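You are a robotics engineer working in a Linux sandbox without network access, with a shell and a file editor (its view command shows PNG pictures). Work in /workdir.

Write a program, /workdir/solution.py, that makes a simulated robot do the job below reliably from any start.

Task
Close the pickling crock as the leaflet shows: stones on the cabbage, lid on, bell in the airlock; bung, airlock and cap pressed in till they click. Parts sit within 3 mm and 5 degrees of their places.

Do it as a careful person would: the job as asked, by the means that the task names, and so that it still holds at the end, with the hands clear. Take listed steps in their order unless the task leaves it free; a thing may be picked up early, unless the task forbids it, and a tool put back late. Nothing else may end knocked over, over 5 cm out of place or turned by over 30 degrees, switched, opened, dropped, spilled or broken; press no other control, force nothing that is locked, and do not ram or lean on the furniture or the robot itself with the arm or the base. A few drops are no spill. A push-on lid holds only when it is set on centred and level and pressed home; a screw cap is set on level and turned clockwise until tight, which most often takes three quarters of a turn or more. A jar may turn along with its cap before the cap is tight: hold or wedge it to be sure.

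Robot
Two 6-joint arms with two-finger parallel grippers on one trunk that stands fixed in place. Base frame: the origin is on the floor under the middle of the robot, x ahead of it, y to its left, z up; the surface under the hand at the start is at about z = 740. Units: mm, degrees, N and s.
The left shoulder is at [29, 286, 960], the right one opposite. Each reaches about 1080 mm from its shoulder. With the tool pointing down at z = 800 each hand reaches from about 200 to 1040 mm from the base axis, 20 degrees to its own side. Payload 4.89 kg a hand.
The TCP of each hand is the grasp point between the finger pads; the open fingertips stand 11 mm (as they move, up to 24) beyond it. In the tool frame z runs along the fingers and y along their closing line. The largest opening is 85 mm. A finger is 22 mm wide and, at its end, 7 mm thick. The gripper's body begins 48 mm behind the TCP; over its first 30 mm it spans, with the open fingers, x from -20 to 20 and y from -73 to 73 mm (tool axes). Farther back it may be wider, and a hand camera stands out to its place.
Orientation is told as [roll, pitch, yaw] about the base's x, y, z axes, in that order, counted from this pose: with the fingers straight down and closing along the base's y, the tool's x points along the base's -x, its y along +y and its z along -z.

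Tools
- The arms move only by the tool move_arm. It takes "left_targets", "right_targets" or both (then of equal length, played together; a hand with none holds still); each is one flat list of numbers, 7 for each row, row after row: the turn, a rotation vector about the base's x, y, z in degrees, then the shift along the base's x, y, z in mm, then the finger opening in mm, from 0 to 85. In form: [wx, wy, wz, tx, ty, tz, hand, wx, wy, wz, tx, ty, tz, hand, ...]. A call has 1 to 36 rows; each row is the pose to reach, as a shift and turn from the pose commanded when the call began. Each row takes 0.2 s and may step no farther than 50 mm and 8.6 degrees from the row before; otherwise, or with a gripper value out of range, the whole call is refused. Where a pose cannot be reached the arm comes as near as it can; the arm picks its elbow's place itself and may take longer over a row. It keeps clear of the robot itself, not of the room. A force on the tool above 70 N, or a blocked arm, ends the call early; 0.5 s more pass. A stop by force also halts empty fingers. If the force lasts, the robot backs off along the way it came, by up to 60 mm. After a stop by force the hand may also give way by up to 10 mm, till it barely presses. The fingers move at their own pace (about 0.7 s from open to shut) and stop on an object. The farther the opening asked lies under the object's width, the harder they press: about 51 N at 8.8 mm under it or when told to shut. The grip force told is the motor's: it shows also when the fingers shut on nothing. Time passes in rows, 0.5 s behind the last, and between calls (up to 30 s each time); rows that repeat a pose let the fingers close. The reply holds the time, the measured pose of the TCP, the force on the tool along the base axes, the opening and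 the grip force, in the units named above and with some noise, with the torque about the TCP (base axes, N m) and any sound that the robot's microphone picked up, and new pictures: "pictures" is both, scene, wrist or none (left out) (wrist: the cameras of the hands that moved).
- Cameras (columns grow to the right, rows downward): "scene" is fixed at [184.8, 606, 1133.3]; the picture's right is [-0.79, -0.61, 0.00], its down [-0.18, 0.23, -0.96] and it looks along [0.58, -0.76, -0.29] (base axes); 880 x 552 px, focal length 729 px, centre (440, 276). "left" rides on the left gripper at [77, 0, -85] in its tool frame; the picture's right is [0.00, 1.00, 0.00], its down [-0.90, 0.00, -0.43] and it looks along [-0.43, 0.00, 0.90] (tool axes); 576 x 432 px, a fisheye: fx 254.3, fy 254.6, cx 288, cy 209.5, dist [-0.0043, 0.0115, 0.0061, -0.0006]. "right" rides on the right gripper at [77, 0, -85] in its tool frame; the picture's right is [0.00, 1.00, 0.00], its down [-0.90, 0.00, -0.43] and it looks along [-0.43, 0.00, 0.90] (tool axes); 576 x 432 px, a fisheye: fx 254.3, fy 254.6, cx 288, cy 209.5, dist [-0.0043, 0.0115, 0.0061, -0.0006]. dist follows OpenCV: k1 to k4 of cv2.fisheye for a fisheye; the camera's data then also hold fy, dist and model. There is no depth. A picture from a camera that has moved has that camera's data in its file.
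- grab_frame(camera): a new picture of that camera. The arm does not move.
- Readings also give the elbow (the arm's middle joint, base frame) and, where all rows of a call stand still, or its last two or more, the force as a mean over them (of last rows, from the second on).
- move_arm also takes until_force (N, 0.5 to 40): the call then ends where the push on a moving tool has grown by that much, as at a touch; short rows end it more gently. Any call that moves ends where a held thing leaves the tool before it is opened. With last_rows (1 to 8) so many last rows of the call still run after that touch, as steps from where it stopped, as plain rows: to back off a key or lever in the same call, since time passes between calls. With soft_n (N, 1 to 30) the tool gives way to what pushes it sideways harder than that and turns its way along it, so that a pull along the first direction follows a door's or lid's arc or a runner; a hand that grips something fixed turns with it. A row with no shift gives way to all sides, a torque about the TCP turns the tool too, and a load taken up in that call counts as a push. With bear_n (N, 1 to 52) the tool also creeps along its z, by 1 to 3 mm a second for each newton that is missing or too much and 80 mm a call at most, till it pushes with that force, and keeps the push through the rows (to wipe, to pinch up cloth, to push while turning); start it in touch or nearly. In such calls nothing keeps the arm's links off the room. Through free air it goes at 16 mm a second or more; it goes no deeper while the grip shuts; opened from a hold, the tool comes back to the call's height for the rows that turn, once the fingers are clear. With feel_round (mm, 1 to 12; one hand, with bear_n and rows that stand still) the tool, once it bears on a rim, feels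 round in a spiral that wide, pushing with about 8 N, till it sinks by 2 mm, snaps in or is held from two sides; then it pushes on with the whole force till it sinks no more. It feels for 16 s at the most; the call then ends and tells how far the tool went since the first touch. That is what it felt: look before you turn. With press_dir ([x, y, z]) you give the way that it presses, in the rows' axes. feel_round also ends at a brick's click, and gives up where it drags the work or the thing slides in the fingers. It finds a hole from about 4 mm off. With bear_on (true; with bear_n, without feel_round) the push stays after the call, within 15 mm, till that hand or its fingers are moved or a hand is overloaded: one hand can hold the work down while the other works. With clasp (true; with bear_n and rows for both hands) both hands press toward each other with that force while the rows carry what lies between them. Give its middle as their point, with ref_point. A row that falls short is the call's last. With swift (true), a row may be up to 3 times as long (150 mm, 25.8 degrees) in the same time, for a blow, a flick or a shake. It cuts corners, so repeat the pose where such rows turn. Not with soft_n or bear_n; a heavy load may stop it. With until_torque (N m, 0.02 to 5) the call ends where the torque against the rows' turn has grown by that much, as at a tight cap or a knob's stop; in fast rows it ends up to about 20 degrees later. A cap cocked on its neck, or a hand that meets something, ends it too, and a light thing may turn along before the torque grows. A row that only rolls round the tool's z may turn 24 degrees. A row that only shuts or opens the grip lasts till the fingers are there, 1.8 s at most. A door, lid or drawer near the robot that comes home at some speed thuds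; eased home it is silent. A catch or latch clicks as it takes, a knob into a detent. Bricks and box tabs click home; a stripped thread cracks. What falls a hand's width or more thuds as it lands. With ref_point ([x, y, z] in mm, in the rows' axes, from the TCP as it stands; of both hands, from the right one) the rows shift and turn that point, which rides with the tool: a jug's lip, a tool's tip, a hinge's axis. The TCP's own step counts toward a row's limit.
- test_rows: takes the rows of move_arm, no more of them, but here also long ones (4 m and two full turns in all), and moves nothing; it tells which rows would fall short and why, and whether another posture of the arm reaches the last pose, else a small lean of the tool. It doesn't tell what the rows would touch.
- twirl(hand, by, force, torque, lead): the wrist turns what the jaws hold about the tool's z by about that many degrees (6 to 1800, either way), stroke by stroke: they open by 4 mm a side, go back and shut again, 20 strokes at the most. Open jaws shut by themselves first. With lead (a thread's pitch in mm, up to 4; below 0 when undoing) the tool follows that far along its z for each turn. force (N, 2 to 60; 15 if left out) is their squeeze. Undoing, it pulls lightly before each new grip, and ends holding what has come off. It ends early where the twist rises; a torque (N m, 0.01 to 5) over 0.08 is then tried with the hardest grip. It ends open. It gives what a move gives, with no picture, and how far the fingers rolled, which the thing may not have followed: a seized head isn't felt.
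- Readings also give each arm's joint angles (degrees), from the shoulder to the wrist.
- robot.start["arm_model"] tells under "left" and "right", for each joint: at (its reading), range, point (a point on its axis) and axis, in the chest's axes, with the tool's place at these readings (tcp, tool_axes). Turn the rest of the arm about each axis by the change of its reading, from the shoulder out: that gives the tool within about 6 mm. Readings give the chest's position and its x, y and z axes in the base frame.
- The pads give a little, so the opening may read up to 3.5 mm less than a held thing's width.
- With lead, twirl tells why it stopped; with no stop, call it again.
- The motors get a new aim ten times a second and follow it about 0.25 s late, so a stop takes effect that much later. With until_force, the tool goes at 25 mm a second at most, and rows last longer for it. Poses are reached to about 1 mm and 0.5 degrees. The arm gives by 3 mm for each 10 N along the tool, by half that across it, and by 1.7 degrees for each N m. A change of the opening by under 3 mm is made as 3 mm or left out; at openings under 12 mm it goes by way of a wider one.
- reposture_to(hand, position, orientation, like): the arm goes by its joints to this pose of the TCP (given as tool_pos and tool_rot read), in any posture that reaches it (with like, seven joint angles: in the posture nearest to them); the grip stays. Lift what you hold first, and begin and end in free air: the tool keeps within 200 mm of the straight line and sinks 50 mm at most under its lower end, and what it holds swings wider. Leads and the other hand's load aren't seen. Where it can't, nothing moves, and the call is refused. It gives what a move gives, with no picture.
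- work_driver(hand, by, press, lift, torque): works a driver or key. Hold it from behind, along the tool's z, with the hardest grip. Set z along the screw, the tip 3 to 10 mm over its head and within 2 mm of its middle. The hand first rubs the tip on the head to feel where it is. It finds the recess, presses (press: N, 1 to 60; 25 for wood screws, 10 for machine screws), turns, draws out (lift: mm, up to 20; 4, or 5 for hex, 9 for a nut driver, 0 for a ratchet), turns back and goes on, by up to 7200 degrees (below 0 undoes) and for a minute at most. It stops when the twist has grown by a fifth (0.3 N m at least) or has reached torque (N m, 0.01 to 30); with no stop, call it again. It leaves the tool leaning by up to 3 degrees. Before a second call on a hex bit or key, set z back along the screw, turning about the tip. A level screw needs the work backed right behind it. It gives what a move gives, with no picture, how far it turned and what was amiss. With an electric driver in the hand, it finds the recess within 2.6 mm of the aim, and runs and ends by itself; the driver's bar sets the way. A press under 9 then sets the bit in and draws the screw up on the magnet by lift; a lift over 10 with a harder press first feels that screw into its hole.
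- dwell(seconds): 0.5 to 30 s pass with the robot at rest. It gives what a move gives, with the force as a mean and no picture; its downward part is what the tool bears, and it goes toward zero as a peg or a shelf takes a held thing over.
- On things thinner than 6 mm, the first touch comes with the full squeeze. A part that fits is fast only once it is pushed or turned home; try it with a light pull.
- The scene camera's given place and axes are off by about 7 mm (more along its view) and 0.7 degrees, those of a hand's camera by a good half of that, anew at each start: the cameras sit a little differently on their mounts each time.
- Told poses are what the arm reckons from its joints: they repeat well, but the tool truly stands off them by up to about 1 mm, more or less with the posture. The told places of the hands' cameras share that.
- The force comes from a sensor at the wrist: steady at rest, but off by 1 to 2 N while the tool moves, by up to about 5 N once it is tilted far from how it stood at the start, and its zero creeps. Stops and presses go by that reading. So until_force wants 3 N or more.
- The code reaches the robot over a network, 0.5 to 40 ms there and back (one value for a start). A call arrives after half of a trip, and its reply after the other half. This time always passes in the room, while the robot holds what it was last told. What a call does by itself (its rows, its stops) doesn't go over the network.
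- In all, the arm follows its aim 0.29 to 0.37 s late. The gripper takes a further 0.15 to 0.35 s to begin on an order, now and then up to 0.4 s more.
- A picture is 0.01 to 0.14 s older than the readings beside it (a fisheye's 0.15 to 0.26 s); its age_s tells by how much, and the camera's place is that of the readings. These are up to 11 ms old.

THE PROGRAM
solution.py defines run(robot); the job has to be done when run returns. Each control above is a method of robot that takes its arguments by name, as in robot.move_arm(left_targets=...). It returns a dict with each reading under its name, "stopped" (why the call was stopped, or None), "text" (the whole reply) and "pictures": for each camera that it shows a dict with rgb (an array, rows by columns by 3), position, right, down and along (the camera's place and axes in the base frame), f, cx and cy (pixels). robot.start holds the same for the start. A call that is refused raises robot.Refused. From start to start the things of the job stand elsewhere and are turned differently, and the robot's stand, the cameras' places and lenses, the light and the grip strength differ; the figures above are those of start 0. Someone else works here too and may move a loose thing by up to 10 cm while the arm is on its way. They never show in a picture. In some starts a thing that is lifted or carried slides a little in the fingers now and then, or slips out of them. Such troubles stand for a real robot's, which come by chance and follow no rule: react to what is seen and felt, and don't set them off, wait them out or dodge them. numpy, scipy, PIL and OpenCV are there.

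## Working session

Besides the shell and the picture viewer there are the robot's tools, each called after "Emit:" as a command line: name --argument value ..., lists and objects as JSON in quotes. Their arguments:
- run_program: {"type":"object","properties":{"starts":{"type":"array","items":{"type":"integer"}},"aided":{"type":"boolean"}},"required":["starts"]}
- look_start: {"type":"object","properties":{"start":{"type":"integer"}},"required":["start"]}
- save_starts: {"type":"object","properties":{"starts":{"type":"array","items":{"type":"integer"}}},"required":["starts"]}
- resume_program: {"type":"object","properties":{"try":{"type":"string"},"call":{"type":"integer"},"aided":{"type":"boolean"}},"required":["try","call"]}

Start 0 reads:
clock: 0.0
left_tool_pos: [532.9, 173.3, 1087.4]
left_tool_rot: [0.0, 0.0, 0.0]
left_contact_force: [0.0, 0.0, 0.0]
left_ft_torque: [0.0, 0.0, 0.0]
left_opening: 85.2
left_finger_force: 0.0
left_joint angles: [13.0, 3.8, 0.0, 94.2, 98.0, 90.0, 13.0]
left_elbow: [85.9, 407.0, 1384.0]
right_tool_pos: [574.1, -304.0, 1115.8]
right_tool_rot: [0.0, -0.1, 0.0]
right_contact_force: [0.0, 0.0, 0.0]
right_ft_torque: [0.0, 0.0, 0.0]
right_opening: 85.2
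right_finger_force: 0.1
right_joint angles: [-2.0, 2.4, 0.0, 91.5, 94.1, 90.0, -2.0]
right_elbow: [78.0, -414.3, 1384.9]
chest position: [-0.1, 0.0, 960.0]
chest axes: [[1.0, 0.0004, 0.0], [-0.0004, 1.0, 0.0], [0.0, 0.0, 1.0]]
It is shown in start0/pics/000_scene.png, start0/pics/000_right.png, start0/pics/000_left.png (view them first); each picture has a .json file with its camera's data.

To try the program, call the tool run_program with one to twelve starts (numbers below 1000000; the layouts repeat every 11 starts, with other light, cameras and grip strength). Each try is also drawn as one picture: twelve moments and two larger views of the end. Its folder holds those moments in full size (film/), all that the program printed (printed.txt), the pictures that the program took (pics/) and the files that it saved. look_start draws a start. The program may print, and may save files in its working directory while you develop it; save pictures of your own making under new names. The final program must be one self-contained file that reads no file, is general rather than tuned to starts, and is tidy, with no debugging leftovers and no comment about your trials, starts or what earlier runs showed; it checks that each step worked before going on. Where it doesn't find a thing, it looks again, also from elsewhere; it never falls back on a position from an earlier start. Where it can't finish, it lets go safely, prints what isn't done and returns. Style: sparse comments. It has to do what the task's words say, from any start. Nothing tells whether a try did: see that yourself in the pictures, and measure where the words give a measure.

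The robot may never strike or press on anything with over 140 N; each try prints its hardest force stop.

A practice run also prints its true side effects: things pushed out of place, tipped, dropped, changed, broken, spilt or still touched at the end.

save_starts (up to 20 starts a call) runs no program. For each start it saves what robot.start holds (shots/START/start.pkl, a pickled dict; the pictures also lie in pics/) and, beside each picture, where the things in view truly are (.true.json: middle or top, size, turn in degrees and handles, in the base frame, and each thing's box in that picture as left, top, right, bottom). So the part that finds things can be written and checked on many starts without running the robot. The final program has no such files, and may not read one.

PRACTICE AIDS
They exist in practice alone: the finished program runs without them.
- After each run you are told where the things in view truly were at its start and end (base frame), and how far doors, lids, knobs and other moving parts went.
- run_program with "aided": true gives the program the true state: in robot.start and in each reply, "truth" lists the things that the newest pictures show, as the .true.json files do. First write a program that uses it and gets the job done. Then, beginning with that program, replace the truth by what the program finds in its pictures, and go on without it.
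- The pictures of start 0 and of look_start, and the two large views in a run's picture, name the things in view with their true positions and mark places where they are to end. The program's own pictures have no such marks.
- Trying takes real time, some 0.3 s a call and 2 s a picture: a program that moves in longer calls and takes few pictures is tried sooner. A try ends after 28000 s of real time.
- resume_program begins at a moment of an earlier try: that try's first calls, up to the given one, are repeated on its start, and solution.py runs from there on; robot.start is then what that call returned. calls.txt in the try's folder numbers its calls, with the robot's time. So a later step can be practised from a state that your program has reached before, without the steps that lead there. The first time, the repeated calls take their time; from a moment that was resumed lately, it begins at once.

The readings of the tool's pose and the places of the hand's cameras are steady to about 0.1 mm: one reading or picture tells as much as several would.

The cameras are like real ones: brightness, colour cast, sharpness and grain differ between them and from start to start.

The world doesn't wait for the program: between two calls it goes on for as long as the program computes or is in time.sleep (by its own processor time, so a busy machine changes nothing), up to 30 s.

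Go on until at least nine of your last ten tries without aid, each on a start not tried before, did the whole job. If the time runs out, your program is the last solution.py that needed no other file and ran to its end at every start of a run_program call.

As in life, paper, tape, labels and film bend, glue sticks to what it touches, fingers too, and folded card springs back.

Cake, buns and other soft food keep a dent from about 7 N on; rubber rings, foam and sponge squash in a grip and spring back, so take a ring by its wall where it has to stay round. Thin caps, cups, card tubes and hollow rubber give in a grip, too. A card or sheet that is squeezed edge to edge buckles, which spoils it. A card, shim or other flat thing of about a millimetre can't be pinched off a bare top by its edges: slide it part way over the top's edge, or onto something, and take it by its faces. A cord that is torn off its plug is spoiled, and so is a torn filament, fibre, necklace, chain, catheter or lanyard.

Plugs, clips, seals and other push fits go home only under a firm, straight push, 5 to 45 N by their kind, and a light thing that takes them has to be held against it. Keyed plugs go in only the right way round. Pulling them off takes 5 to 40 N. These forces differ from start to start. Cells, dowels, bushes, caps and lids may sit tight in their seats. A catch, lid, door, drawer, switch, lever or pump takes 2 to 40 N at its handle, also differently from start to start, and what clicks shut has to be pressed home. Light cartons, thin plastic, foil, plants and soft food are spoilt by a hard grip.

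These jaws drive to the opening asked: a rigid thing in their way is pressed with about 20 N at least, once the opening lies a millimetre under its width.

```bash
cd /workdir; ls -laR . | head -50; cat start0/pics/*.json; nproc; free -g; python3 -c "import cv2, scipy, numpy; print(cv2.__version__, scipy.__version__, numpy.__version__)"; pip list 2>/dev/null
```

```text
.:
total 16
drwxr-xr-x  4 agent agent 4096 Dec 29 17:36 .
drwxr-xr-x 22 root  root  4096 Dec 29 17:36 ..
drwxr-xr-x  2 agent agent 4096 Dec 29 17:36 pics
drwxr-xr-x  3 agent agent 4096 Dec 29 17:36 start0

./pics:
total 8
drwxr-xr-x 2 agent agent 4096 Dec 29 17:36 .
drwxr-xr-x 4 agent agent 4096 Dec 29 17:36 ..

./start0:
total 12
drwxr-xr-x 3 agent agent 4096 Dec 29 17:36 .
drwxr-xr-x 4 agent agent 4096 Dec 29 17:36 ..
drwxr-xr-x 2 agent agent 4096 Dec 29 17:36 pics

./start0/pics:
total 1436
drwxr-xr-x 2 agent agent   4096 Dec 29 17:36 .
drwxr-xr-x 3 agent agent   4096 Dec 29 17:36 ..
-rw-r--r-- 1 agent agent    272 Jan  1  1970 000_left.json
-rw-r--r-- 1 agent agent 321386 Jan  1  1970 000_left.png
-rw-r--r-- 1 agent agent    272 Jan  1  1970 000_right.json
-rw-r--r-- 1 agent agent 310596 Jan  1  1970 000_right.png
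-rw-r--r-- 1 agent agent    197 Jan  1  1970 000_scene.json
-rw-r--r-- 1 agent agent 813893 Jan  1  1970 000_scene.png
{"position": [455.2, 173.8, 1172.0], "right": [-0.0007, 1.0, -0.0023], "down": [0.9027, 0.0017, 0.4301], "along": [0.4301, -0.0017, -0.9027], "f": 254.3, "cx": 288.0, "cy": 209.5, "fy": 254.6, "dist": [-0.0043, 0.0115, 0.0061, -0.0006], "model": "fisheye", "age_s": 0.203}{"position": [498.0, -303.7, 1199.6], "right": [-0.0001, 1.0, -0.0022], "down": [0.9016, 0.0011, 0.4325], "along": [0.4325, -0.002, -0.9016], "f": 254.3, "cx": 288.0, "cy": 209.5, "fy": 254.6, "dist": [-0.0043, 0.0115, 0.0061, -0.0006], "model": "fisheye", "age_s": 0.239}{"position": [184.8, 606.0, 1133.3], "right": [-0.7911, -0.6117, 0.0], "down": [-0.1791, 0.2316, -0.9562], "along": [0.5849, -0.7564, -0.2928], "f": 729.2, "cx": 440.0, "cy": 276.0, "age_s": 0.126}2
               total        used        free      shared  buff/cache   available
Mem:               3           0           3           0           0           3
Swap:              0           0           0
4.12.0 1.16.1 2.3.5
```

View /workdir/start0/pics/000_scene.png

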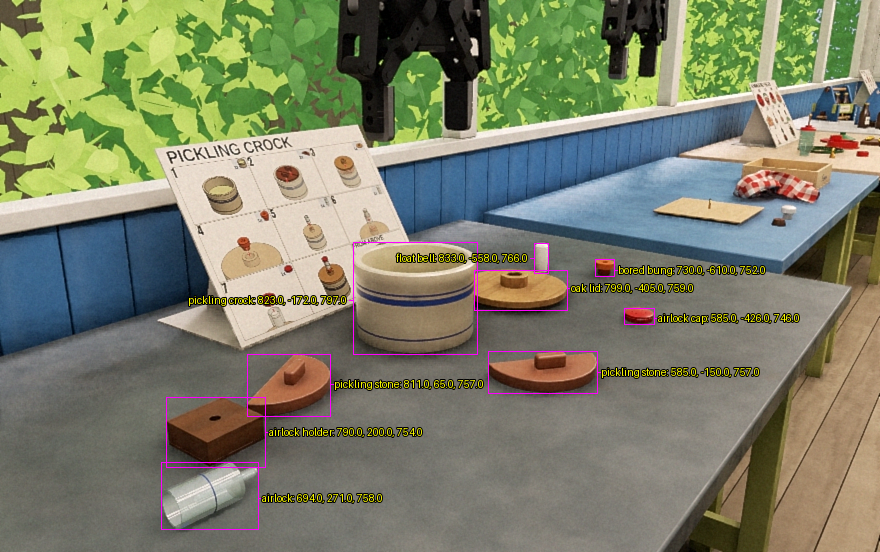

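View /workdir/start0/pics/000_right.png

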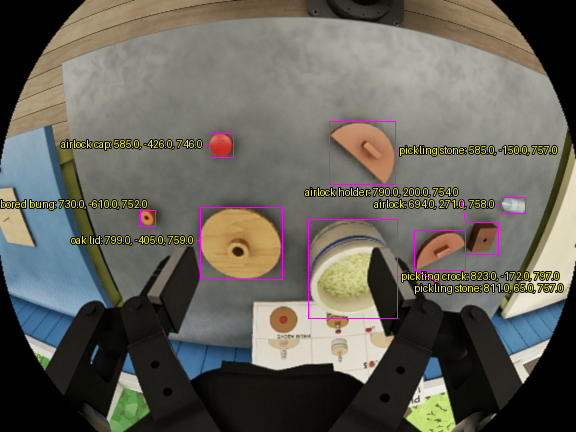

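View /workdir/start0/pics/000_left.png

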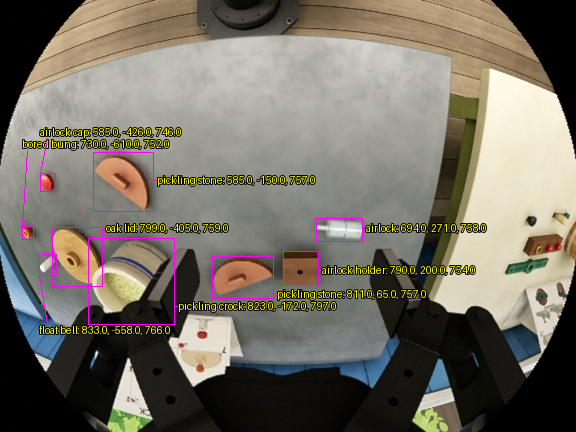

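Emit:
save_starts --starts '[0,1,2,3,4,5,6,7,8,9,10,11,12,13,14,15,16,17,18,19]'

```text
shots/0: start.pkl, pics/000_scene.true.json, pics/000_right.true.json, pics/000_left.true.json
shots/1: start.pkl, pics/000_scene.true.json, pics/000_right.true.json, pics/000_left.true.json
shots/2: start.pkl, pics/000_scene.true.json, pics/000_right.true.json, pics/000_left.true.json
shots/3: start.pkl, pics/000_scene.true.json, pics/000_right.true.json, pics/000_left.true.json
shots/4: start.pkl, pics/000_scene.true.json, pics/000_right.true.json, pics/000_left.true.json
shots/5: start.pkl, pics/000_scene.true.json, pics/000_right.true.json, pics/000_left.true.json
shots/6: start.pkl, pics/000_scene.true.json, pics/000_right.true.json, pics/000_left.true.json
shots/7: start.pkl, pics/000_scene.true.json, pics/000_right.true.json, pics/000_left.true.json
shots/8: start.pkl, pics/000_scene.true.json, pics/000_right.true.json, pics/000_left.true.json
shots/9: start.pkl, pics/000_scene.true.json, pics/000_right.true.json, pics/000_left.true.json
shots/10: start.pkl, pics/000_scene.true.json, pics/000_right.true.json, pics/000_left.true.json
shots/11: start.pkl, pics/000_scene.true.json, pics/000_right.true.json, pics/000_left.true.json
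shots/12: start.pkl, pics/000_scene.true.json, pics/000_right.true.json, pics/000_left.true.json
shots/13: start.pkl, pics/000_scene.true.json, pics/000_right.true.json, pics/000_left.true.json
shots/14: start.pkl, pics/000_scene.true.json, pics/000_right.true.json, pics/000_left.true.json
shots/15: start.pkl, pics/000_scene.true.json, pics/000_right.true.json, pics/000_left.true.json
shots/16: start.pkl, pics/000_scene.true.json, pics/000_right.true.json, pics/000_left.true.json
shots/17: start.pkl, pics/000_scene.true.json, pics/000_right.true.json, pics/000_left.true.json
shots/18: start.pkl, pics/000_scene.true.json, pics/000_right.true.json, pics/000_left.true.json
shots/19: start.pkl, pics/000_scene.true.json, pics/000_right.true.json, pics/000_left.true.json
```

```bash
cd /workdir; ls -R shots | head -30; cat shots/0/pics/*scene.true.json; python3 -c "
import pickle
d=pickle.load(open('shots/0/start.pkl','rb'))
for k,v in d.items():
    if k!='pictures': print(k, v)
print({k:list(v.keys()) for k,v in d['pictures'].items()})
"
```

```text
shots:
0
1
10
11
12
13
14
15
16
17
18
19
2
3
4
5
6
7
8
9

shots/0:
pics
start.pkl

shots/0/pics:
000_left.json
000_left.png
000_left.true.json
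{"time_s": 0.0, "things": [{"name": "pickling crock", "centre": [823.0, -172.0, 797.0], "size": [176.0, 176.0, 115.0], "yaw": -71.0, "tilt": 0, "foot_top_z": [740.0, 855.0], "box": [353, 242, 477, 354]}, {"name": "pickling stone", "centre": [585.0, -150.0, 757.0], "size": [145.0, 70.0, 34.0], "yaw": 52.0, "tilt": 0, "foot_top_z": [740.0, 774.0], "box": [488, 351, 597, 393]}, {"name": "pickling stone", "centre": [811.0, 65.0, 757.0], "size": [145.0, 70.0, 34.0], "yaw": 116.0, "tilt": 0, "foot_top_z": [740.0, 774.0], "box": [247, 354, 330, 416]}, {"name": "oak lid", "centre": [799.0, -405.0, 759.0], "size": [176.0, 176.0, 38.0], "yaw": -88.0, "tilt": 0, "foot_top_z": [740.0, 778.0], "box": [474, 270, 567, 310]}, {"name": "float bell", "centre": [833.0, -558.0, 766.0], "size": [24.0, 24.0, 52.0], "yaw": 20.0, "tilt": 0, "foot_top_z": [740.0, 792.0], "box": [534, 243, 548, 273]}, {"name": "bored bung", "centre": [730.0, -610.0, 752.0], "size": [34.0, 32.0, 25.0], "yaw": -159.0, "tilt": 0, "foot_top_z": [740.0, 765.0], "box": [595, 259, 614, 276]}, {"name": "airlock", "centre": [694.0, 271.0, 758.0], "size": [36.0, 36.0, 84.0], "yaw": 84.0, "tilt": 90, "foot_top_z": [740.0, 776.0], "box": [161, 462, 258, 529]}, {"name": "airlock cap", "centre": [585.0, -426.0, 746.0], "size": [43.0, 43.0, 12.0], "yaw": -94.0, "tilt": 0, "foot_top_z": [740.0, 752.0], "box": [624, 308, 654, 324]}, {"name": "airlock holder", "centre": [790.0, 200.0, 754.0], "size": [70.0, 70.0, 28.0], "yaw": -90.0, "tilt": 0, "foot_top_z": [740.0, 768.0], "box": [166, 397, 265, 467]}]}stopped None
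text clock: 0.0
left_tool_pos: [532.9, 173.3, 1087.4]
left_tool_rot: [0.0, 0.0, 0.0]
left_contact_force: [0.0, 0.0, 0.0]
left_ft_torque: [0.0, 0.0, 0.0]
left_opening: 85.2
left_finger_force: 0.0
left_joint angles: [13.0, 3.8, 0.0, 94.2, 98.0, 90.0, 13.0]
left_elbow: [85.9, 407.0, 1384.0]
right_tool_pos: [574.1, -304.0, 1115.8]
right_tool_rot: [0.0, -0.1, 0.0]
right_contact_force: [0.0, 0.0, 0.0]
right_ft_torque: [0.0, 0.0, 0.0]
right_opening: 85.2
right_finger_force: 0.1
right_joint angles: [-2.0, 2.4, 0.0, 91.5, 94.1, 90.0, -2.0]
right_elbow: [78.0, -414.3, 1384.9]
chest position: [-0.1, 0.0, 960.0]
chest axes: [[1.0, 0.0004, 0.0], [-0.0004, 1.0, 0.0], [0.0, 0.0, 1.0]]
clock 0.0
left_tool_pos [532.9, 173.3, 1087.4]
left_tool_rot [0.0, 0.0, 0.0]
left_contact_force [0.0, 0.0, 0.0]
left_ft_torque [0.0, 0.0, 0.0]
left_opening 85.2
left_finger_force 0.0
left_joint angles [13.0, 3.8, 0.0, 94.2, 98.0, 90.0, 13.0]
left_elbow [85.9, 407.0, 1384.0]
right_tool_pos [574.1, -304.0, 1115.8]
right_tool_rot [0.0, -0.1, 0.0]
right_contact_force [0.0, 0.0, 0.0]
right_ft_torque [0.0, 0.0, 0.0]
right_opening 85.2
right_finger_force 0.1
right_joint angles [-2.0, 2.4, 0.0, 91.5, 94.1, 90.0, -2.0]
right_elbow [78.0, -414.3, 1384.9]
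chest position [-0.1, 0.0, 960.0]
chest axes [[1.0, 0.0004, 0.0], [-0.0004, 1.0, 0.0], [0.0, 0.0, 1.0]]
arm_model {'left': {'at': [13.02, 3.83, 0.0, 94.16, 97.97, 89.98, 13.04], 'range': [[-170.0, 170.0], [-95.0, 112.0], [0.0, 0.0], [2.0, 164.0], [-66.0, 273.0], [-170.0, 170.0], [-175.0, 175.0]], 'point': [[60.0, 420.0, 0.0], [28.9, 285.5, 0.0], [28.9, 285.5, 0.0], [86.1, 406.8, 424.0], [464.3, 319.3, 369.5], [435.7, 195.6, 369.5], [533.1, 173.0, 269.5]], 'axis': [[0.0, 0.0, -1.0], [0.2253, 0.9743, 0.0], [0.0, 0.0, 0.0], [0.2253, 0.9743, 0.0], [-0.2253, -0.9743, 0.0], [0.9743, -0.2253, -0.0005], [0.0005, 0.0003, 1.0]], 'slides': [False, False, False, False, False, False, False], 'tcp': [533.0, 173.0, 127.4], 'tool_axes': [[-1.0, -0.0004, 0.0005], [-0.0004, 1.0, -0.0003], [-0.0005, -0.0003, -1.0]]}, 'right': {'at': [-2.01, 2.43, 0.0, 91.51, 94.07, 90.02, -2.0], 'range': [[-170.0, 170.0], [-95.0, 112.0], [0.0, 0.0], [2.0, 164.0], [-66.0, 273.0], [-170.0, 170.0], [-175.0, 175.0]], 'point': [[60.0, -420.0, 0.0], [64.9, -282.1, 0.0], [64.9, -282.1, 0.0], [78.2, -413.6, 424.6], [469.1, -427.4, 397.7], [473.5, -300.5, 397.7], [573.7, -304.0, 297.9]], 'axis': [[0.0, 0.0, 1.0], [0.0351, 0.9994, 0.0], [0.0, 0.0, 0.0], [0.0351, 0.9994, 0.0], [-0.0351, -0.9994, 0.0], [-0.9994, 0.0351, -0.0022], [0.0022, -0.0005, -1.0]], 'slides': [False, False, False, False, False, False, False], 'tcp': [574.0, -304.1, 155.9], 'tool_axes': [[-1.0, 0.0003, -0.0022], [0.0003, 1.0, -0.0005], [0.0022, -0.0005, -1.0]]}}
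{'scene': ['position', 'right', 'down', 'along', 'f', 'cx', 'cy', 'age_s', 'rgb'], 'right': ['position', 'right', 'down', 'along', 'f', 'cx', 'cy', 'fy', 'dist', 'model', 'age_s', 'rgb'], 'left': ['position', 'right', 'down', 'along', 'f', 'cx', 'cy', 'fy', 'dist', 'model', 'age_s', 'rgb']}
```

```bash
cd /workdir; python3 -c "
import json,pickle
for s in range(20):
    T={}
    print('--- start',s)
    d=pickle.load(open(f'shots/{s}/start.pkl','rb'))
    print(d['left_tool_pos'],d['right_tool_pos'],d['chest position'],d['pictures']['scene']['position'])
    seen=set()
    for c in ['scene','left','right']:
        for t in json.load(open(f'shots/{s}/pics/000_{c}.true.json'))['things']:
            k=(t['name'],tuple(t['centre']))
            if k in seen: continue
            seen.add(k)
            print('  ',c[0],t['name'],t['centre'],t['size'],t['yaw'],t['tilt'],t['foot_top_z'], {a:b for a,b in t.items() if a not in ('name','centre','size','yaw','tilt','foot_top_z','box')} or '')
" | head -150
```

```text
--- start 0
[532.9, 173.3, 1087.4] [574.1, -304.0, 1115.8] [-0.1, 0.0, 960.0] [ 184.8  606.  1133.3]
   s pickling crock [823.0, -172.0, 797.0] [176.0, 176.0, 115.0] -71.0 0 [740.0, 855.0] 
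   s pickling stone [585.0, -150.0, 757.0] [145.0, 70.0, 34.0] 52.0 0 [740.0, 774.0] 
   s pickling stone [811.0, 65.0, 757.0] [145.0, 70.0, 34.0] 116.0 0 [740.0, 774.0] 
   s oak lid [799.0, -405.0, 759.0] [176.0, 176.0, 38.0] -88.0 0 [740.0, 778.0] 
   s float bell [833.0, -558.0, 766.0] [24.0, 24.0, 52.0] 20.0 0 [740.0, 792.0] 
   s bored bung [730.0, -610.0, 752.0] [34.0, 32.0, 25.0] -159.0 0 [740.0, 765.0] 
   s airlock [694.0, 271.0, 758.0] [36.0, 36.0, 84.0] 84.0 90 [740.0, 776.0] 
   s airlock cap [585.0, -426.0, 746.0] [43.0, 43.0, 12.0] -94.0 0 [740.0, 752.0] 
   s airlock holder [790.0, 200.0, 754.0] [70.0, 70.0, 28.0] -90.0 0 [740.0, 768.0] 
--- start 1
[616.1, 258.7, 1104.0] [572.0, -254.4, 1057.5] [-0.0, -0.2, 960.0] [ -200.7 -1061.3  1331.4]
   s pickling crock [545.0, -83.0, 797.0] [176.0, 176.0, 115.0] -55.0 0 [740.0, 855.0] 
   s pickling stone [649.0, 189.0, 757.0] [145.0, 70.0, 34.0] 100.0 0 [740.0, 774.0] 
   s pickling stone [863.0, -26.0, 757.0] [145.0, 70.0, 34.0] 167.0 0 [740.0, 774.0] 
   s oak lid [804.0, -285.0, 759.0] [176.0, 176.0, 38.0] 175.0 0 [740.0, 778.0] 
   s float bell [892.0, -118.0, 766.0] [24.0, 24.0, 52.0] 81.0 0 [740.0, 792.0] 
   s bored bung [667.0, -320.0, 752.0] [34.0, 32.0, 25.0] 177.0 0 [740.0, 765.0] 
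   s airlock [878.0, 315.0, 758.0] [36.0, 36.0, 84.0] 97.0 90 [740.0, 776.0] 
   s airlock cap [952.0, -449.0, 746.0] [43.0, 43.0, 12.0] -131.0 0 [740.0, 752.0] 
   s airlock holder [790.0, 300.0, 754.0] [70.0, 70.0, 28.0] -90.0 0 [740.0, 768.0] 
--- start 2
[612.7, 252.1, 1108.0] [508.9, -305.6, 1026.4] [0.2, -0.2, 959.9] [  138.  -1249.9  1302.8]
   s pickling crock [818.0, -131.0, 797.0] [176.0, 176.0, 115.0] -4.0 0 [740.0, 855.0] 
   s pickling stone [766.0, 195.0, 757.0] [145.0, 70.0, 34.0] 180.0 0 [740.0, 774.0] 
   s pickling stone [937.0, 267.0, 757.0] [145.0, 70.0, 34.0] -86.0 0 [740.0, 774.0] 
   s oak lid [767.0, -402.0, 759.0] [176.0, 176.0, 38.0] 90.0 0 [740.0, 778.0] 
   s float bell [502.0, -274.0, 766.0] [24.0, 24.0, 52.0] -122.0 0 [740.0, 792.0] 
   s bored bung [558.0, -331.0, 752.0] [34.0, 32.0, 25.0] -141.0 0 [740.0, 765.0] 
   s airlock [754.0, 63.0, 758.0] [36.0, 36.0, 84.0] -90.0 90 [740.0, 776.0] 
   s airlock cap [674.0, -242.0, 746.0] [43.0, 43.0, 12.0] 146.0 0 [740.0, 752.0] 
   s airlock holder [790.0, 300.0, 754.0] [70.0, 70.0, 28.0] -90.0 0 [740.0, 768.0] 
--- start 3
[601.4, 186.4, 1035.8] [556.8, -228.4, 1106.2] [-0.0, 0.1, 960.0] [  548.8 -1064.2  1295.1]
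   s pickling crock [878.0, -140.0, 797.0] [176.0, 176.0, 115.0] 97.0 0 [740.0, 855.0] 
   s pickling stone [582.0, -25.0, 757.0] [145.0, 70.0, 34.0] 122.0 0 [740.0, 774.0] 
   s pickling stone [815.0, 50.0, 757.0] [145.0, 70.0, 34.0] 16.0 0 [740.0, 774.0] 
   s oak lid [873.0, -377.0, 759.0] [176.0, 176.0, 38.0] -68.0 0 [740.0, 778.0] 
   s float bell [689.0, -234.0, 766.0] [24.0, 24.0, 52.0] 30.0 0 [740.0, 792.0] 
   s bored bung [717.0, -322.0, 752.0] [34.0, 32.0, 25.0] -107.0 0 [740.0, 765.0] 
   s airlock [857.0, 175.0, 758.0] [36.0, 36.0, 84.0] 1.0 90 [740.0, 776.0] 
   s airlock cap [978.0, -563.0, 746.0] [43.0, 43.0, 12.0] 112.0 0 [740.0, 752.0] 
   s airlock holder [840.0, 250.0, 754.0] [70.0, 70.0, 28.0] -90.0 0 [740.0, 768.0] 
--- start 4
[551.9, 97.2, 1089.8] [658.1, -457.3, 1065.7] [-0.1, 0.2, 959.8] [  351.2 -1054.4  1214.1]
   s pickling crock [837.0, -227.0, 797.0] [176.0, 176.0, 115.0] -17.0 0 [740.0, 855.0] 
   s pickling stone [666.0, -34.0, 757.0] [145.0, 70.0, 34.0] -14.0 0 [740.0, 774.0] 
   s pickling stone [904.0, -21.0, 757.0] [145.0, 70.0, 34.0] 24.0 0 [740.0, 774.0] 
   s oak lid [669.0, -561.0, 759.0] [176.0, 176.0, 38.0] 62.0 0 [740.0, 778.0] 
   s float bell [675.0, -392.0, 766.0] [24.0, 24.0, 52.0] 154.0 0 [740.0, 792.0] 
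   s bored bung [646.0, -297.0, 752.0] [34.0, 32.0, 25.0] -145.0 0 [740.0, 765.0] 
   s airlock [707.0, 106.0, 758.0] [36.0, 36.0, 84.0] 171.0 90 [740.0, 776.0] 
   s airlock cap [954.0, -425.0, 746.0] [43.0, 43.0, 12.0] 136.0 0 [740.0, 752.0] 
   s airlock holder [840.0, 150.0, 754.0] [70.0, 70.0, 28.0] -90.0 0 [740.0, 768.0] 
--- start 5
[530.3, 180.3, 1078.7] [496.4, -259.2, 1118.0] [0.1, 0.1, 960.1] [ -313.9 -1045.5  1358.8]
   s pickling crock [794.0, -172.0, 797.0] [176.0, 176.0, 115.0] -90.0 0 [740.0, 855.0] 
   s pickling stone [696.0, 120.0, 757.0] [145.0, 70.0, 34.0] 96.0 0 [740.0, 774.0] 
   s pickling stone [832.0, 42.0, 757.0] [145.0, 70.0, 34.0] 125.0 0 [740.0, 774.0] 
   s oak lid [789.0, -406.0, 759.0] [176.0, 176.0, 38.0] 60.0 0 [740.0, 778.0] 
   s float bell [626.0, -128.0, 766.0] [24.0, 24.0, 52.0] 48.0 0 [740.0, 792.0] 
   s bored bung [602.0, -502.0, 752.0] [34.0, 32.0, 25.0] -58.0 0 [740.0, 765.0] 
   s airlock [541.0, -135.0, 758.0] [36.0, 36.0, 84.0] 34.0 90 [740.0, 776.0] 
   s airlock cap [892.0, -591.0, 746.0] [43.0, 43.0, 12.0] 63.0 0 [740.0, 752.0] 
   s airlock holder [790.0, 200.0, 754.0] [70.0, 70.0, 28.0] -90.0 0 [740.0, 768.0] 
--- start 6
[661.7, 339.2, 1091.9] [606.7, -260.5, 1101.4] [0.1, -0.1, 960.1] [  13.9 -677.1 1129.4]
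   s pickling crock [827.0, -86.0, 797.0] [176.0, 176.0, 115.0] -177.0 0 [740.0, 855.0] 
   s pickling stone [589.0, 36.0, 757.0] [145.0, 70.0, 34.0] -173.0 0 [740.0, 774.0] 
   s pickling stone [845.0, 112.0, 757.0] [145.0, 70.0, 34.0] -152.0 0 [740.0, 774.0] 
   s oak lid [783.0, -323.0, 759.0] [176.0, 176.0, 38.0] -65.0 0 [740.0, 778.0] 
   s float bell [695.0, -173.0, 766.0] [24.0, 24.0, 52.0] -95.0 0 [740.0, 792.0] 
   s bored bung [695.0, -116.0, 752.0] [34.0, 32.0, 25.0] -97.0 0 [740.0, 765.0] 
   s airlock [899.0, 240.0, 758.0] [36.0, 36.0, 84.0] -38.0 90 [740.0, 776.0] 
   s airlock cap [662.0, -525.0, 746.0] [43.0, 43.0, 12.0] -7.0 0 [740.0, 752.0] 
   s airlock holder [790.0, 250.0, 754.0] [70.0, 70.0, 28.0] -90.0 0 [740.0, 768.0] 
--- start 7
[520.5, 207.7, 1088.1] [659.3, -343.7, 1045.4] [0.0, -0.1, 960.2] [ 425.3  825.5 1229.6]
   s pickling crock [840.0, -97.0, 797.0] [176.0, 176.0, 115.0] 86.0 0 [740.0, 855.0] 
   s pickling stone [898.0, 95.0, 757.0] [145.0, 70.0, 34.0] 162.0 0 [740.0, 774.0] 
   s pickling stone [704.0, 121.0, 757.0] [145.0, 70.0, 34.0] -104.0 0 [740.0, 774.0] 
   s oak lid [837.0, -297.0, 759.0] [176.0, 176.0, 38.0] -89.0 0 [740.0, 778.0] 
   s float bell [707.0, -431.0, 766.0] [24.0, 24.0, 52.0] 62.0 0 [740.0, 792.0] 
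   s bored bung [639.0, -16.0, 752.0] [34.0, 32.0, 25.0] 155.0 0 [740.0, 765.0] 
   s airlock [805.0, 400.0, 758.0] [36.0, 36.0, 84.0] 163.0 90 [735.0, 781.0] 
   s airlock cap [778.0, -558.0, 746.0] [43.0, 43.0, 12.0] 1.0 0 [740.0, 752.0] 
   s airlock holder [788.0, 286.0, 754.0] [70.0, 70.0, 28.0] -114.0 0 [740.0, 768.0] 
--- start 8
[687.4, 299.0, 1033.9] [671.0, -336.5, 1017.2] [0.1, -0.1, 960.0] [ 123.  -803.2 1209.1]
   s pickling crock [856.0, -311.0, 797.0] [176.0, 176.0, 115.0] 0.0 0 [740.0, 855.0] 
   s pickling stone [664.0, 122.0, 757.0] [145.0, 70.0, 34.0] 116.0 0 [740.0, 774.0] 
   s pickling stone [868.0, -50.0, 757.0] [145.0, 70.0, 34.0] 102.0 0 [740.0, 774.0] 
   s oak lid [551.0, -290.0, 759.0] [176.0, 176.0, 38.0] 161.0 0 [740.0, 778.0] 
   s float bell [778.0, 66.0, 766.0] [24.0, 24.0, 52.0] 56.0 0 [740.0, 792.0] 
   s bored bung [589.0, -133.0, 752.0] [34.0, 32.0, 25.0] 26.0 0 [740.0, 765.0] 
   s airlock [646.0, 285.0, 758.0] [36.0, 36.0, 84.0] 124.0 90 [740.0, 776.0] 
   s airlock cap [881.0, -466.0, 746.0] [43.0, 43.0, 12.0] 116.0 0 [740.0, 752.0] 
   s airlock holder [790.0, 300.0, 754.0] [70.0, 70.0, 28.0] -90.0 0 [740.0, 768.0] 
--- start 9
[551.6, 98.5, 1093.8] [482.0, -285.3, 1110.2] [0.1, -0.1, 960.0] [ 176.3  864.7 1222.6]
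   s pickling crock [792.0, -235.0, 797.0] [176.0, 176.0, 115.0] -90.0 0 [740.0, 855.0] 
   s pickling stone [586.0, -145.0, 757.0] [145.0, 70.0, 34.0] 163.0 0 [740.0, 774.0] 
   s pickling stone [965.0, 115.0, 757.0] [145.0, 70.0, 34.0] -60.0 0 [740.0, 774.0] 
   s oak lid [783.0, -435.0, 759.0] [176.0, 176.0, 38.0] -89.0 0 [740.0, 778.0] 
   s float bell [891.0, -592.0, 766.0] [24.0, 24.0, 52.0] -4.0 0 [740.0, 792.0] 
   s bored bung [639.0, -246.0, 752.0] [34.0, 32.0, 25.0] -14.0 0 [740.0, 765.0] 
   s airlock [774.0, 22.0, 758.0] [36.0, 36.0, 84.0] 74.0 90 [740.0, 776.0] 
   s airlock cap [761.0, -720.0, 746.0] [43.0, 43.0, 12.0] 174.0 0 [740.0, 752.0] 
   s airlock holder [790.0, 150.0, 754.0] [70.0, 70.0, 28.0] -90.0 0 [740.0, 768.0] 
--- start 10
[545.3, 133.5, 1111.6] [562.0, -386.8, 1093.2] [0.2, -0.0, 960.0] [ 319.   546.8 1106.7]
   s pickling crock [822.0, -129.0, 797.0] [176.0, 176.0, 115.0] -75.0 0 [740.0, 855.0] 
   s pickling stone [617.0, 87.0, 757.0] [145.0, 70.0, 34.0] -98.0 0 [740.0, 774.0] 
   s pickling stone [758.0, 95.0, 757.0] [145.0, 70.0, 34.0] -131.0 0 [740.0, 774.0] 
   s oak lid [895.0, -362.0, 759.0] [176.0, 176.0, 38.0] 99.0 0 [740.0, 778.0] 
   s float bell [904.0, -527.0, 766.0] [24.0, 24.0, 52.0] -11.0 0 [740.0, 792.0] 
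   s bored bung [641.0, -101.0, 752.0] [34.0, 32.0, 25.0] -60.0 0 [740.0, 765.0] 
   s airlock [886.0, 52.0, 758.0] [36.0, 36.0, 84.0] 56.0 90 [740.0, 776.0] 
   s airlock cap [637.0, -395.0, 746.0] [43.0, 43.0, 12.0] 173.0 0 [740.0, 752.0] 
--- start 11
[543.5, 139.7, 1080.0] [612.8, -370.1, 1093.1] [-0.1, 0.1, 960.0] [  58.6 -817.9 1134. ]
   s pickling crock [823.0, -172.0, 797.0] [176.0, 176.0, 115.0] -71.0 0 [740.0, 855.0] 
   s pickling stone [585.0, -150.0, 757.0] [145.0, 70.0, 34.0] 52.0 0 [740.0, 774.0] 
   s pickling stone [811.0, 65.0, 757.0] [145.0, 70.0, 34.0] 116.0 0 [740.0, 774.0] 
   s oak lid [799.0, -405.0, 759.0] [176.0, 176.0, 38.0] -88.0 0 [740.0, 778.0] 
   s float bell [833.0, -558.0, 766.0] [24.0, 24.0, 52.0] 20.0 0 [740.0, 792.0] 
   s bored bung [730.0, -610.0, 752.0] [34.0, 32.0, 25.0] -159.0 0 [740.0, 765.0] 
   s airlock [694.0, 271.0, 758.0] [36.0, 36.0, 84.0] 84.0 90 [740.0, 776.0] 
   s airlock cap [585.0, -426.0, 746.0] [43.0, 43.0, 12.0] -94.0 0 [740.0, 752.0] 
   s airlock holder [790.0, 200.0, 754.0] [70.0, 70.0, 28.0] -90.0 0 [740.0, 768.0] 
--- start 12
[521.0, 207.0, 1020.7] [578.6, -205.8, 1022.9] [-0.1, 0.1, 959.9] [-301.7 -980.6 1298.1]
   s pickling crock [545.0, -83.0, 797.0] [176.0, 176.0, 115.0] -55.0 0 [740.0, 855.0] 
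   s pickling stone [649.0, 189.0, 757.0] [145.0, 70.0, 34.0] 100.0 0 [740.0, 774.0] 
   s pickling stone [863.0, -26.0, 757.0] [145.0, 70.0, 34.0] 167.0 0 [740.0, 774.0] 
   s oak lid [804.0, -285.0, 759.0] [176.0, 176.0, 38.0] 175.0 0 [740.0, 778.0] 
   s float bell [892.0, -118.0, 766.0] [24.0, 24.0, 52.0] 81.0 0 [740.0, 792.0] 
   s bored bung [667.0, -320.0, 752.0] [34.0, 32.0, 25.0] 177.0 0 [740.0, 765.0] 
   s airlock [878.0, 315.0, 758.0] [36.0, 36.0, 84.0] 97.0 90 [740.0, 776.0] 
   s airlock cap [952.0, -449.0, 746.0] [43.0, 43.0, 12.0] -131.0 0 [740.0, 752.0] 
   s airlock holder [790.0, 300.0, 754.0] [70.0, 70.0, 28.0] -90.0 0 [740.0, 768.0] 
--- start 13
[619.1, 253.4, 1050.2] [640.8, -327.9, 1097.5] [-0.0, -0.2, 959.8] [ 338.6  826.  1170.7]
   s pickling crock [818.0, -131.0, 797.0] [176.0, 176.0, 115.0] -4.0 0 [740.0, 855.0] 
   s pickling stone [766.0, 195.0, 757.0] [145.0, 70.0, 34.0] 180.0 0 [740.0, 774.0] 
   s pickling stone [937.0, 268.0, 757.0] [145.0, 70.0, 34.0] -86.0 0 [740.0, 774.0] 
   s oak lid [768.0, -402.0, 759.0] [176.0, 176.0, 38.0] 90.0 0 [740.0, 778.0] 
   s float bell [502.0, -274.0, 766.0] [24.0, 24.0, 52.0] -122.0 0 [740.0, 792.0] 
   s bored bung [558.0, -330.0, 752.0] [34.0, 32.0, 25.0] -141.0 0 [740.0, 765.0] Exception ignored on flushing sys.stdout:
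BrokenPipeError: [Errno 32] Broken pipe
```

```bash
cd /workdir; mkdir -p v; python3 -c "
import pickle,cv2,numpy as np
ims=[pickle.load(open(f'shots/{s}/start.pkl','rb'))['pictures']['scene']['rgb'] for s in range(12)]
print([i.shape for i in ims])
for k in range(2):
    m=np.vstack([np.hstack(ims[k*6+2*i:k*6+2*i+2]) for i in range(3)])
    cv2.imwrite(f'v/m{k}.png',m[...,::-1])
"
```

```text
[(552, 880, 3), (552, 880, 3), (552, 880, 3), (552, 880, 3), (552, 880, 3), (552, 880, 3), (552, 880, 3), (552, 880, 3), (552, 880, 3), (552, 880, 3), (552, 880, 3), (552, 880, 3)]
```

View /workdir/v/m0.png

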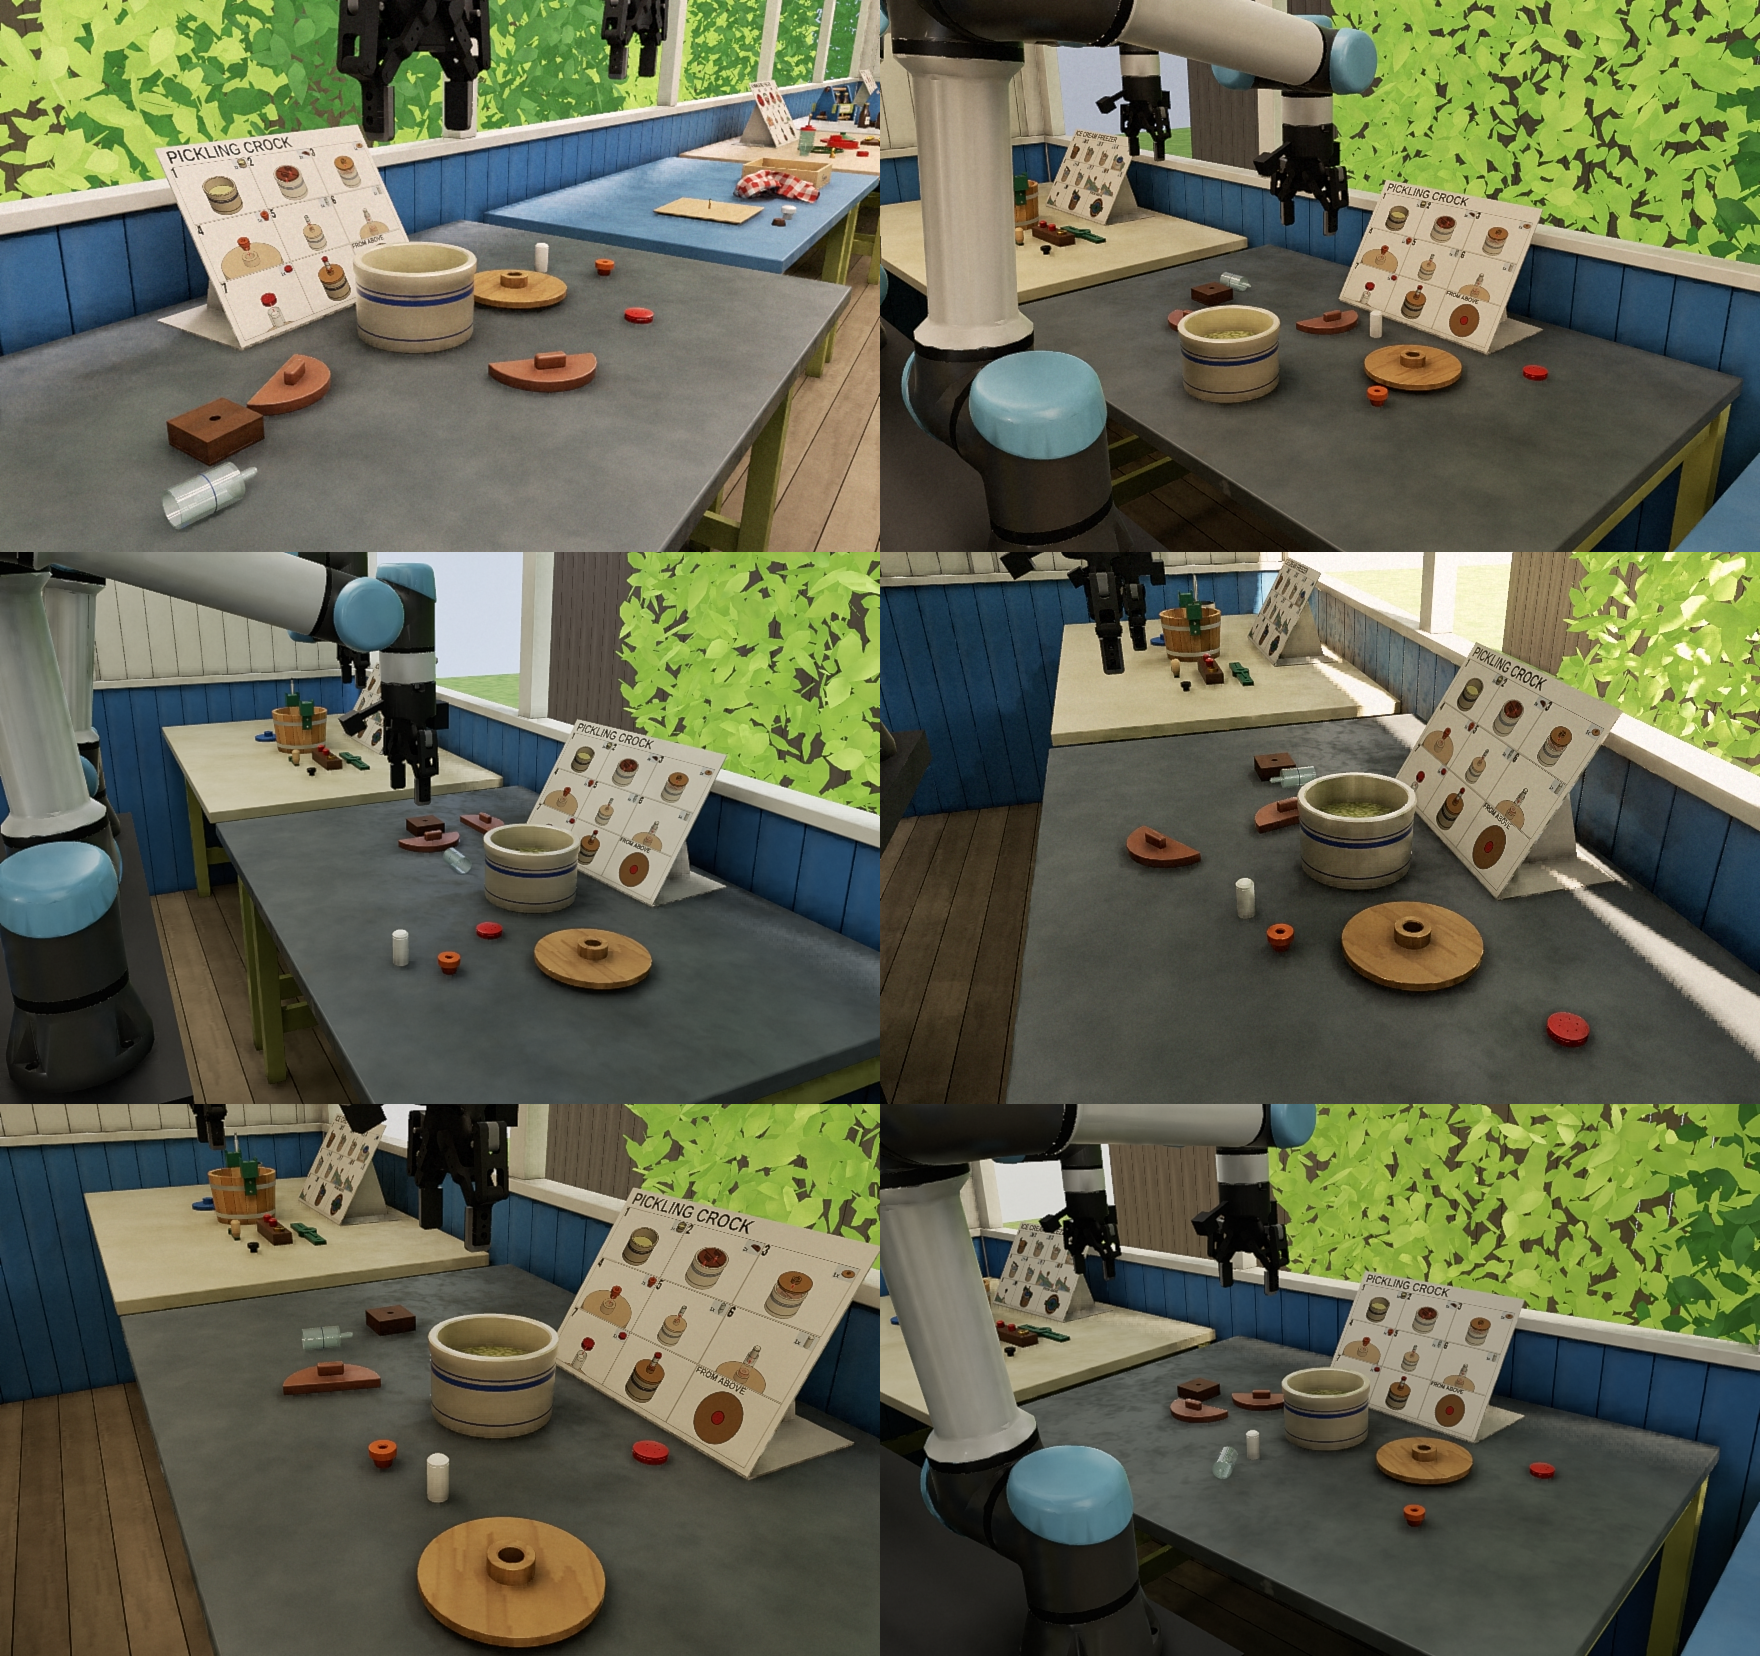

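View /workdir/v/m1.png

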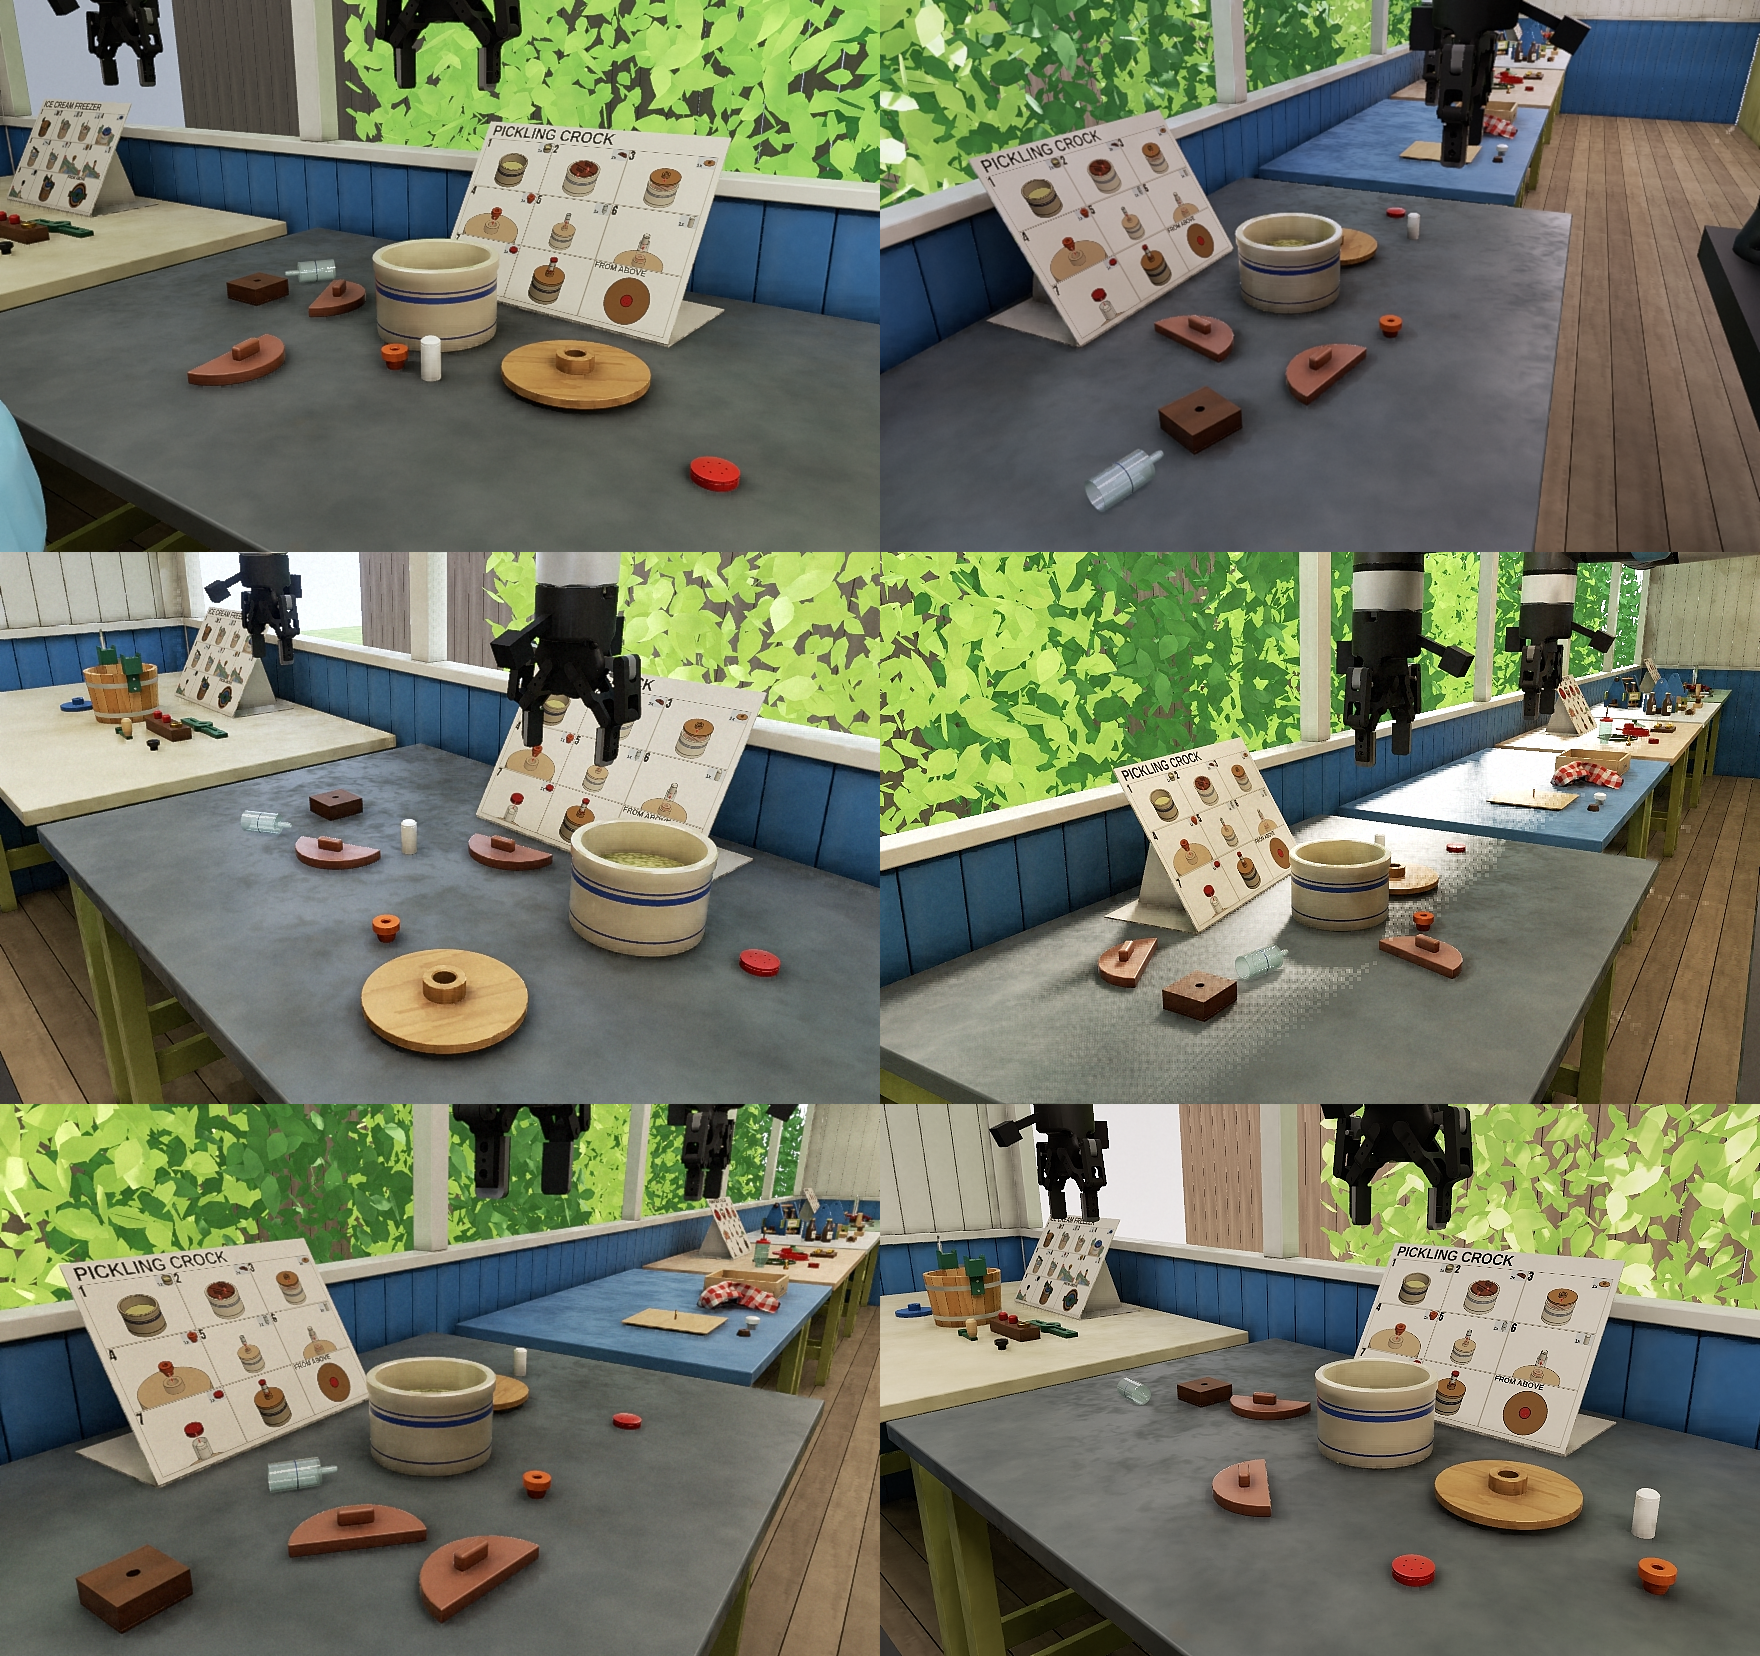

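```bash
cd /workdir; python3 -c "
import pickle,cv2,numpy as np
im=pickle.load(open(f'shots/10/start.pkl','rb'))['pictures']['scene']['rgb']
a=im[125:390,50:380]
im=pickle.load(open(f'shots/4/start.pkl','rb'))['pictures']['scene']['rgb']
b=im[80:380,550:880]
m=np.hstack([cv2.resize(a,(990,900),interpolation=cv2.INTER_CUBIC),cv2.resize(b,(990,900),interpolation=cv2.INTER_CUBIC)])
cv2.imwrite('v/a.png',m[...,::-1])
"
```

```text
(no output)
```

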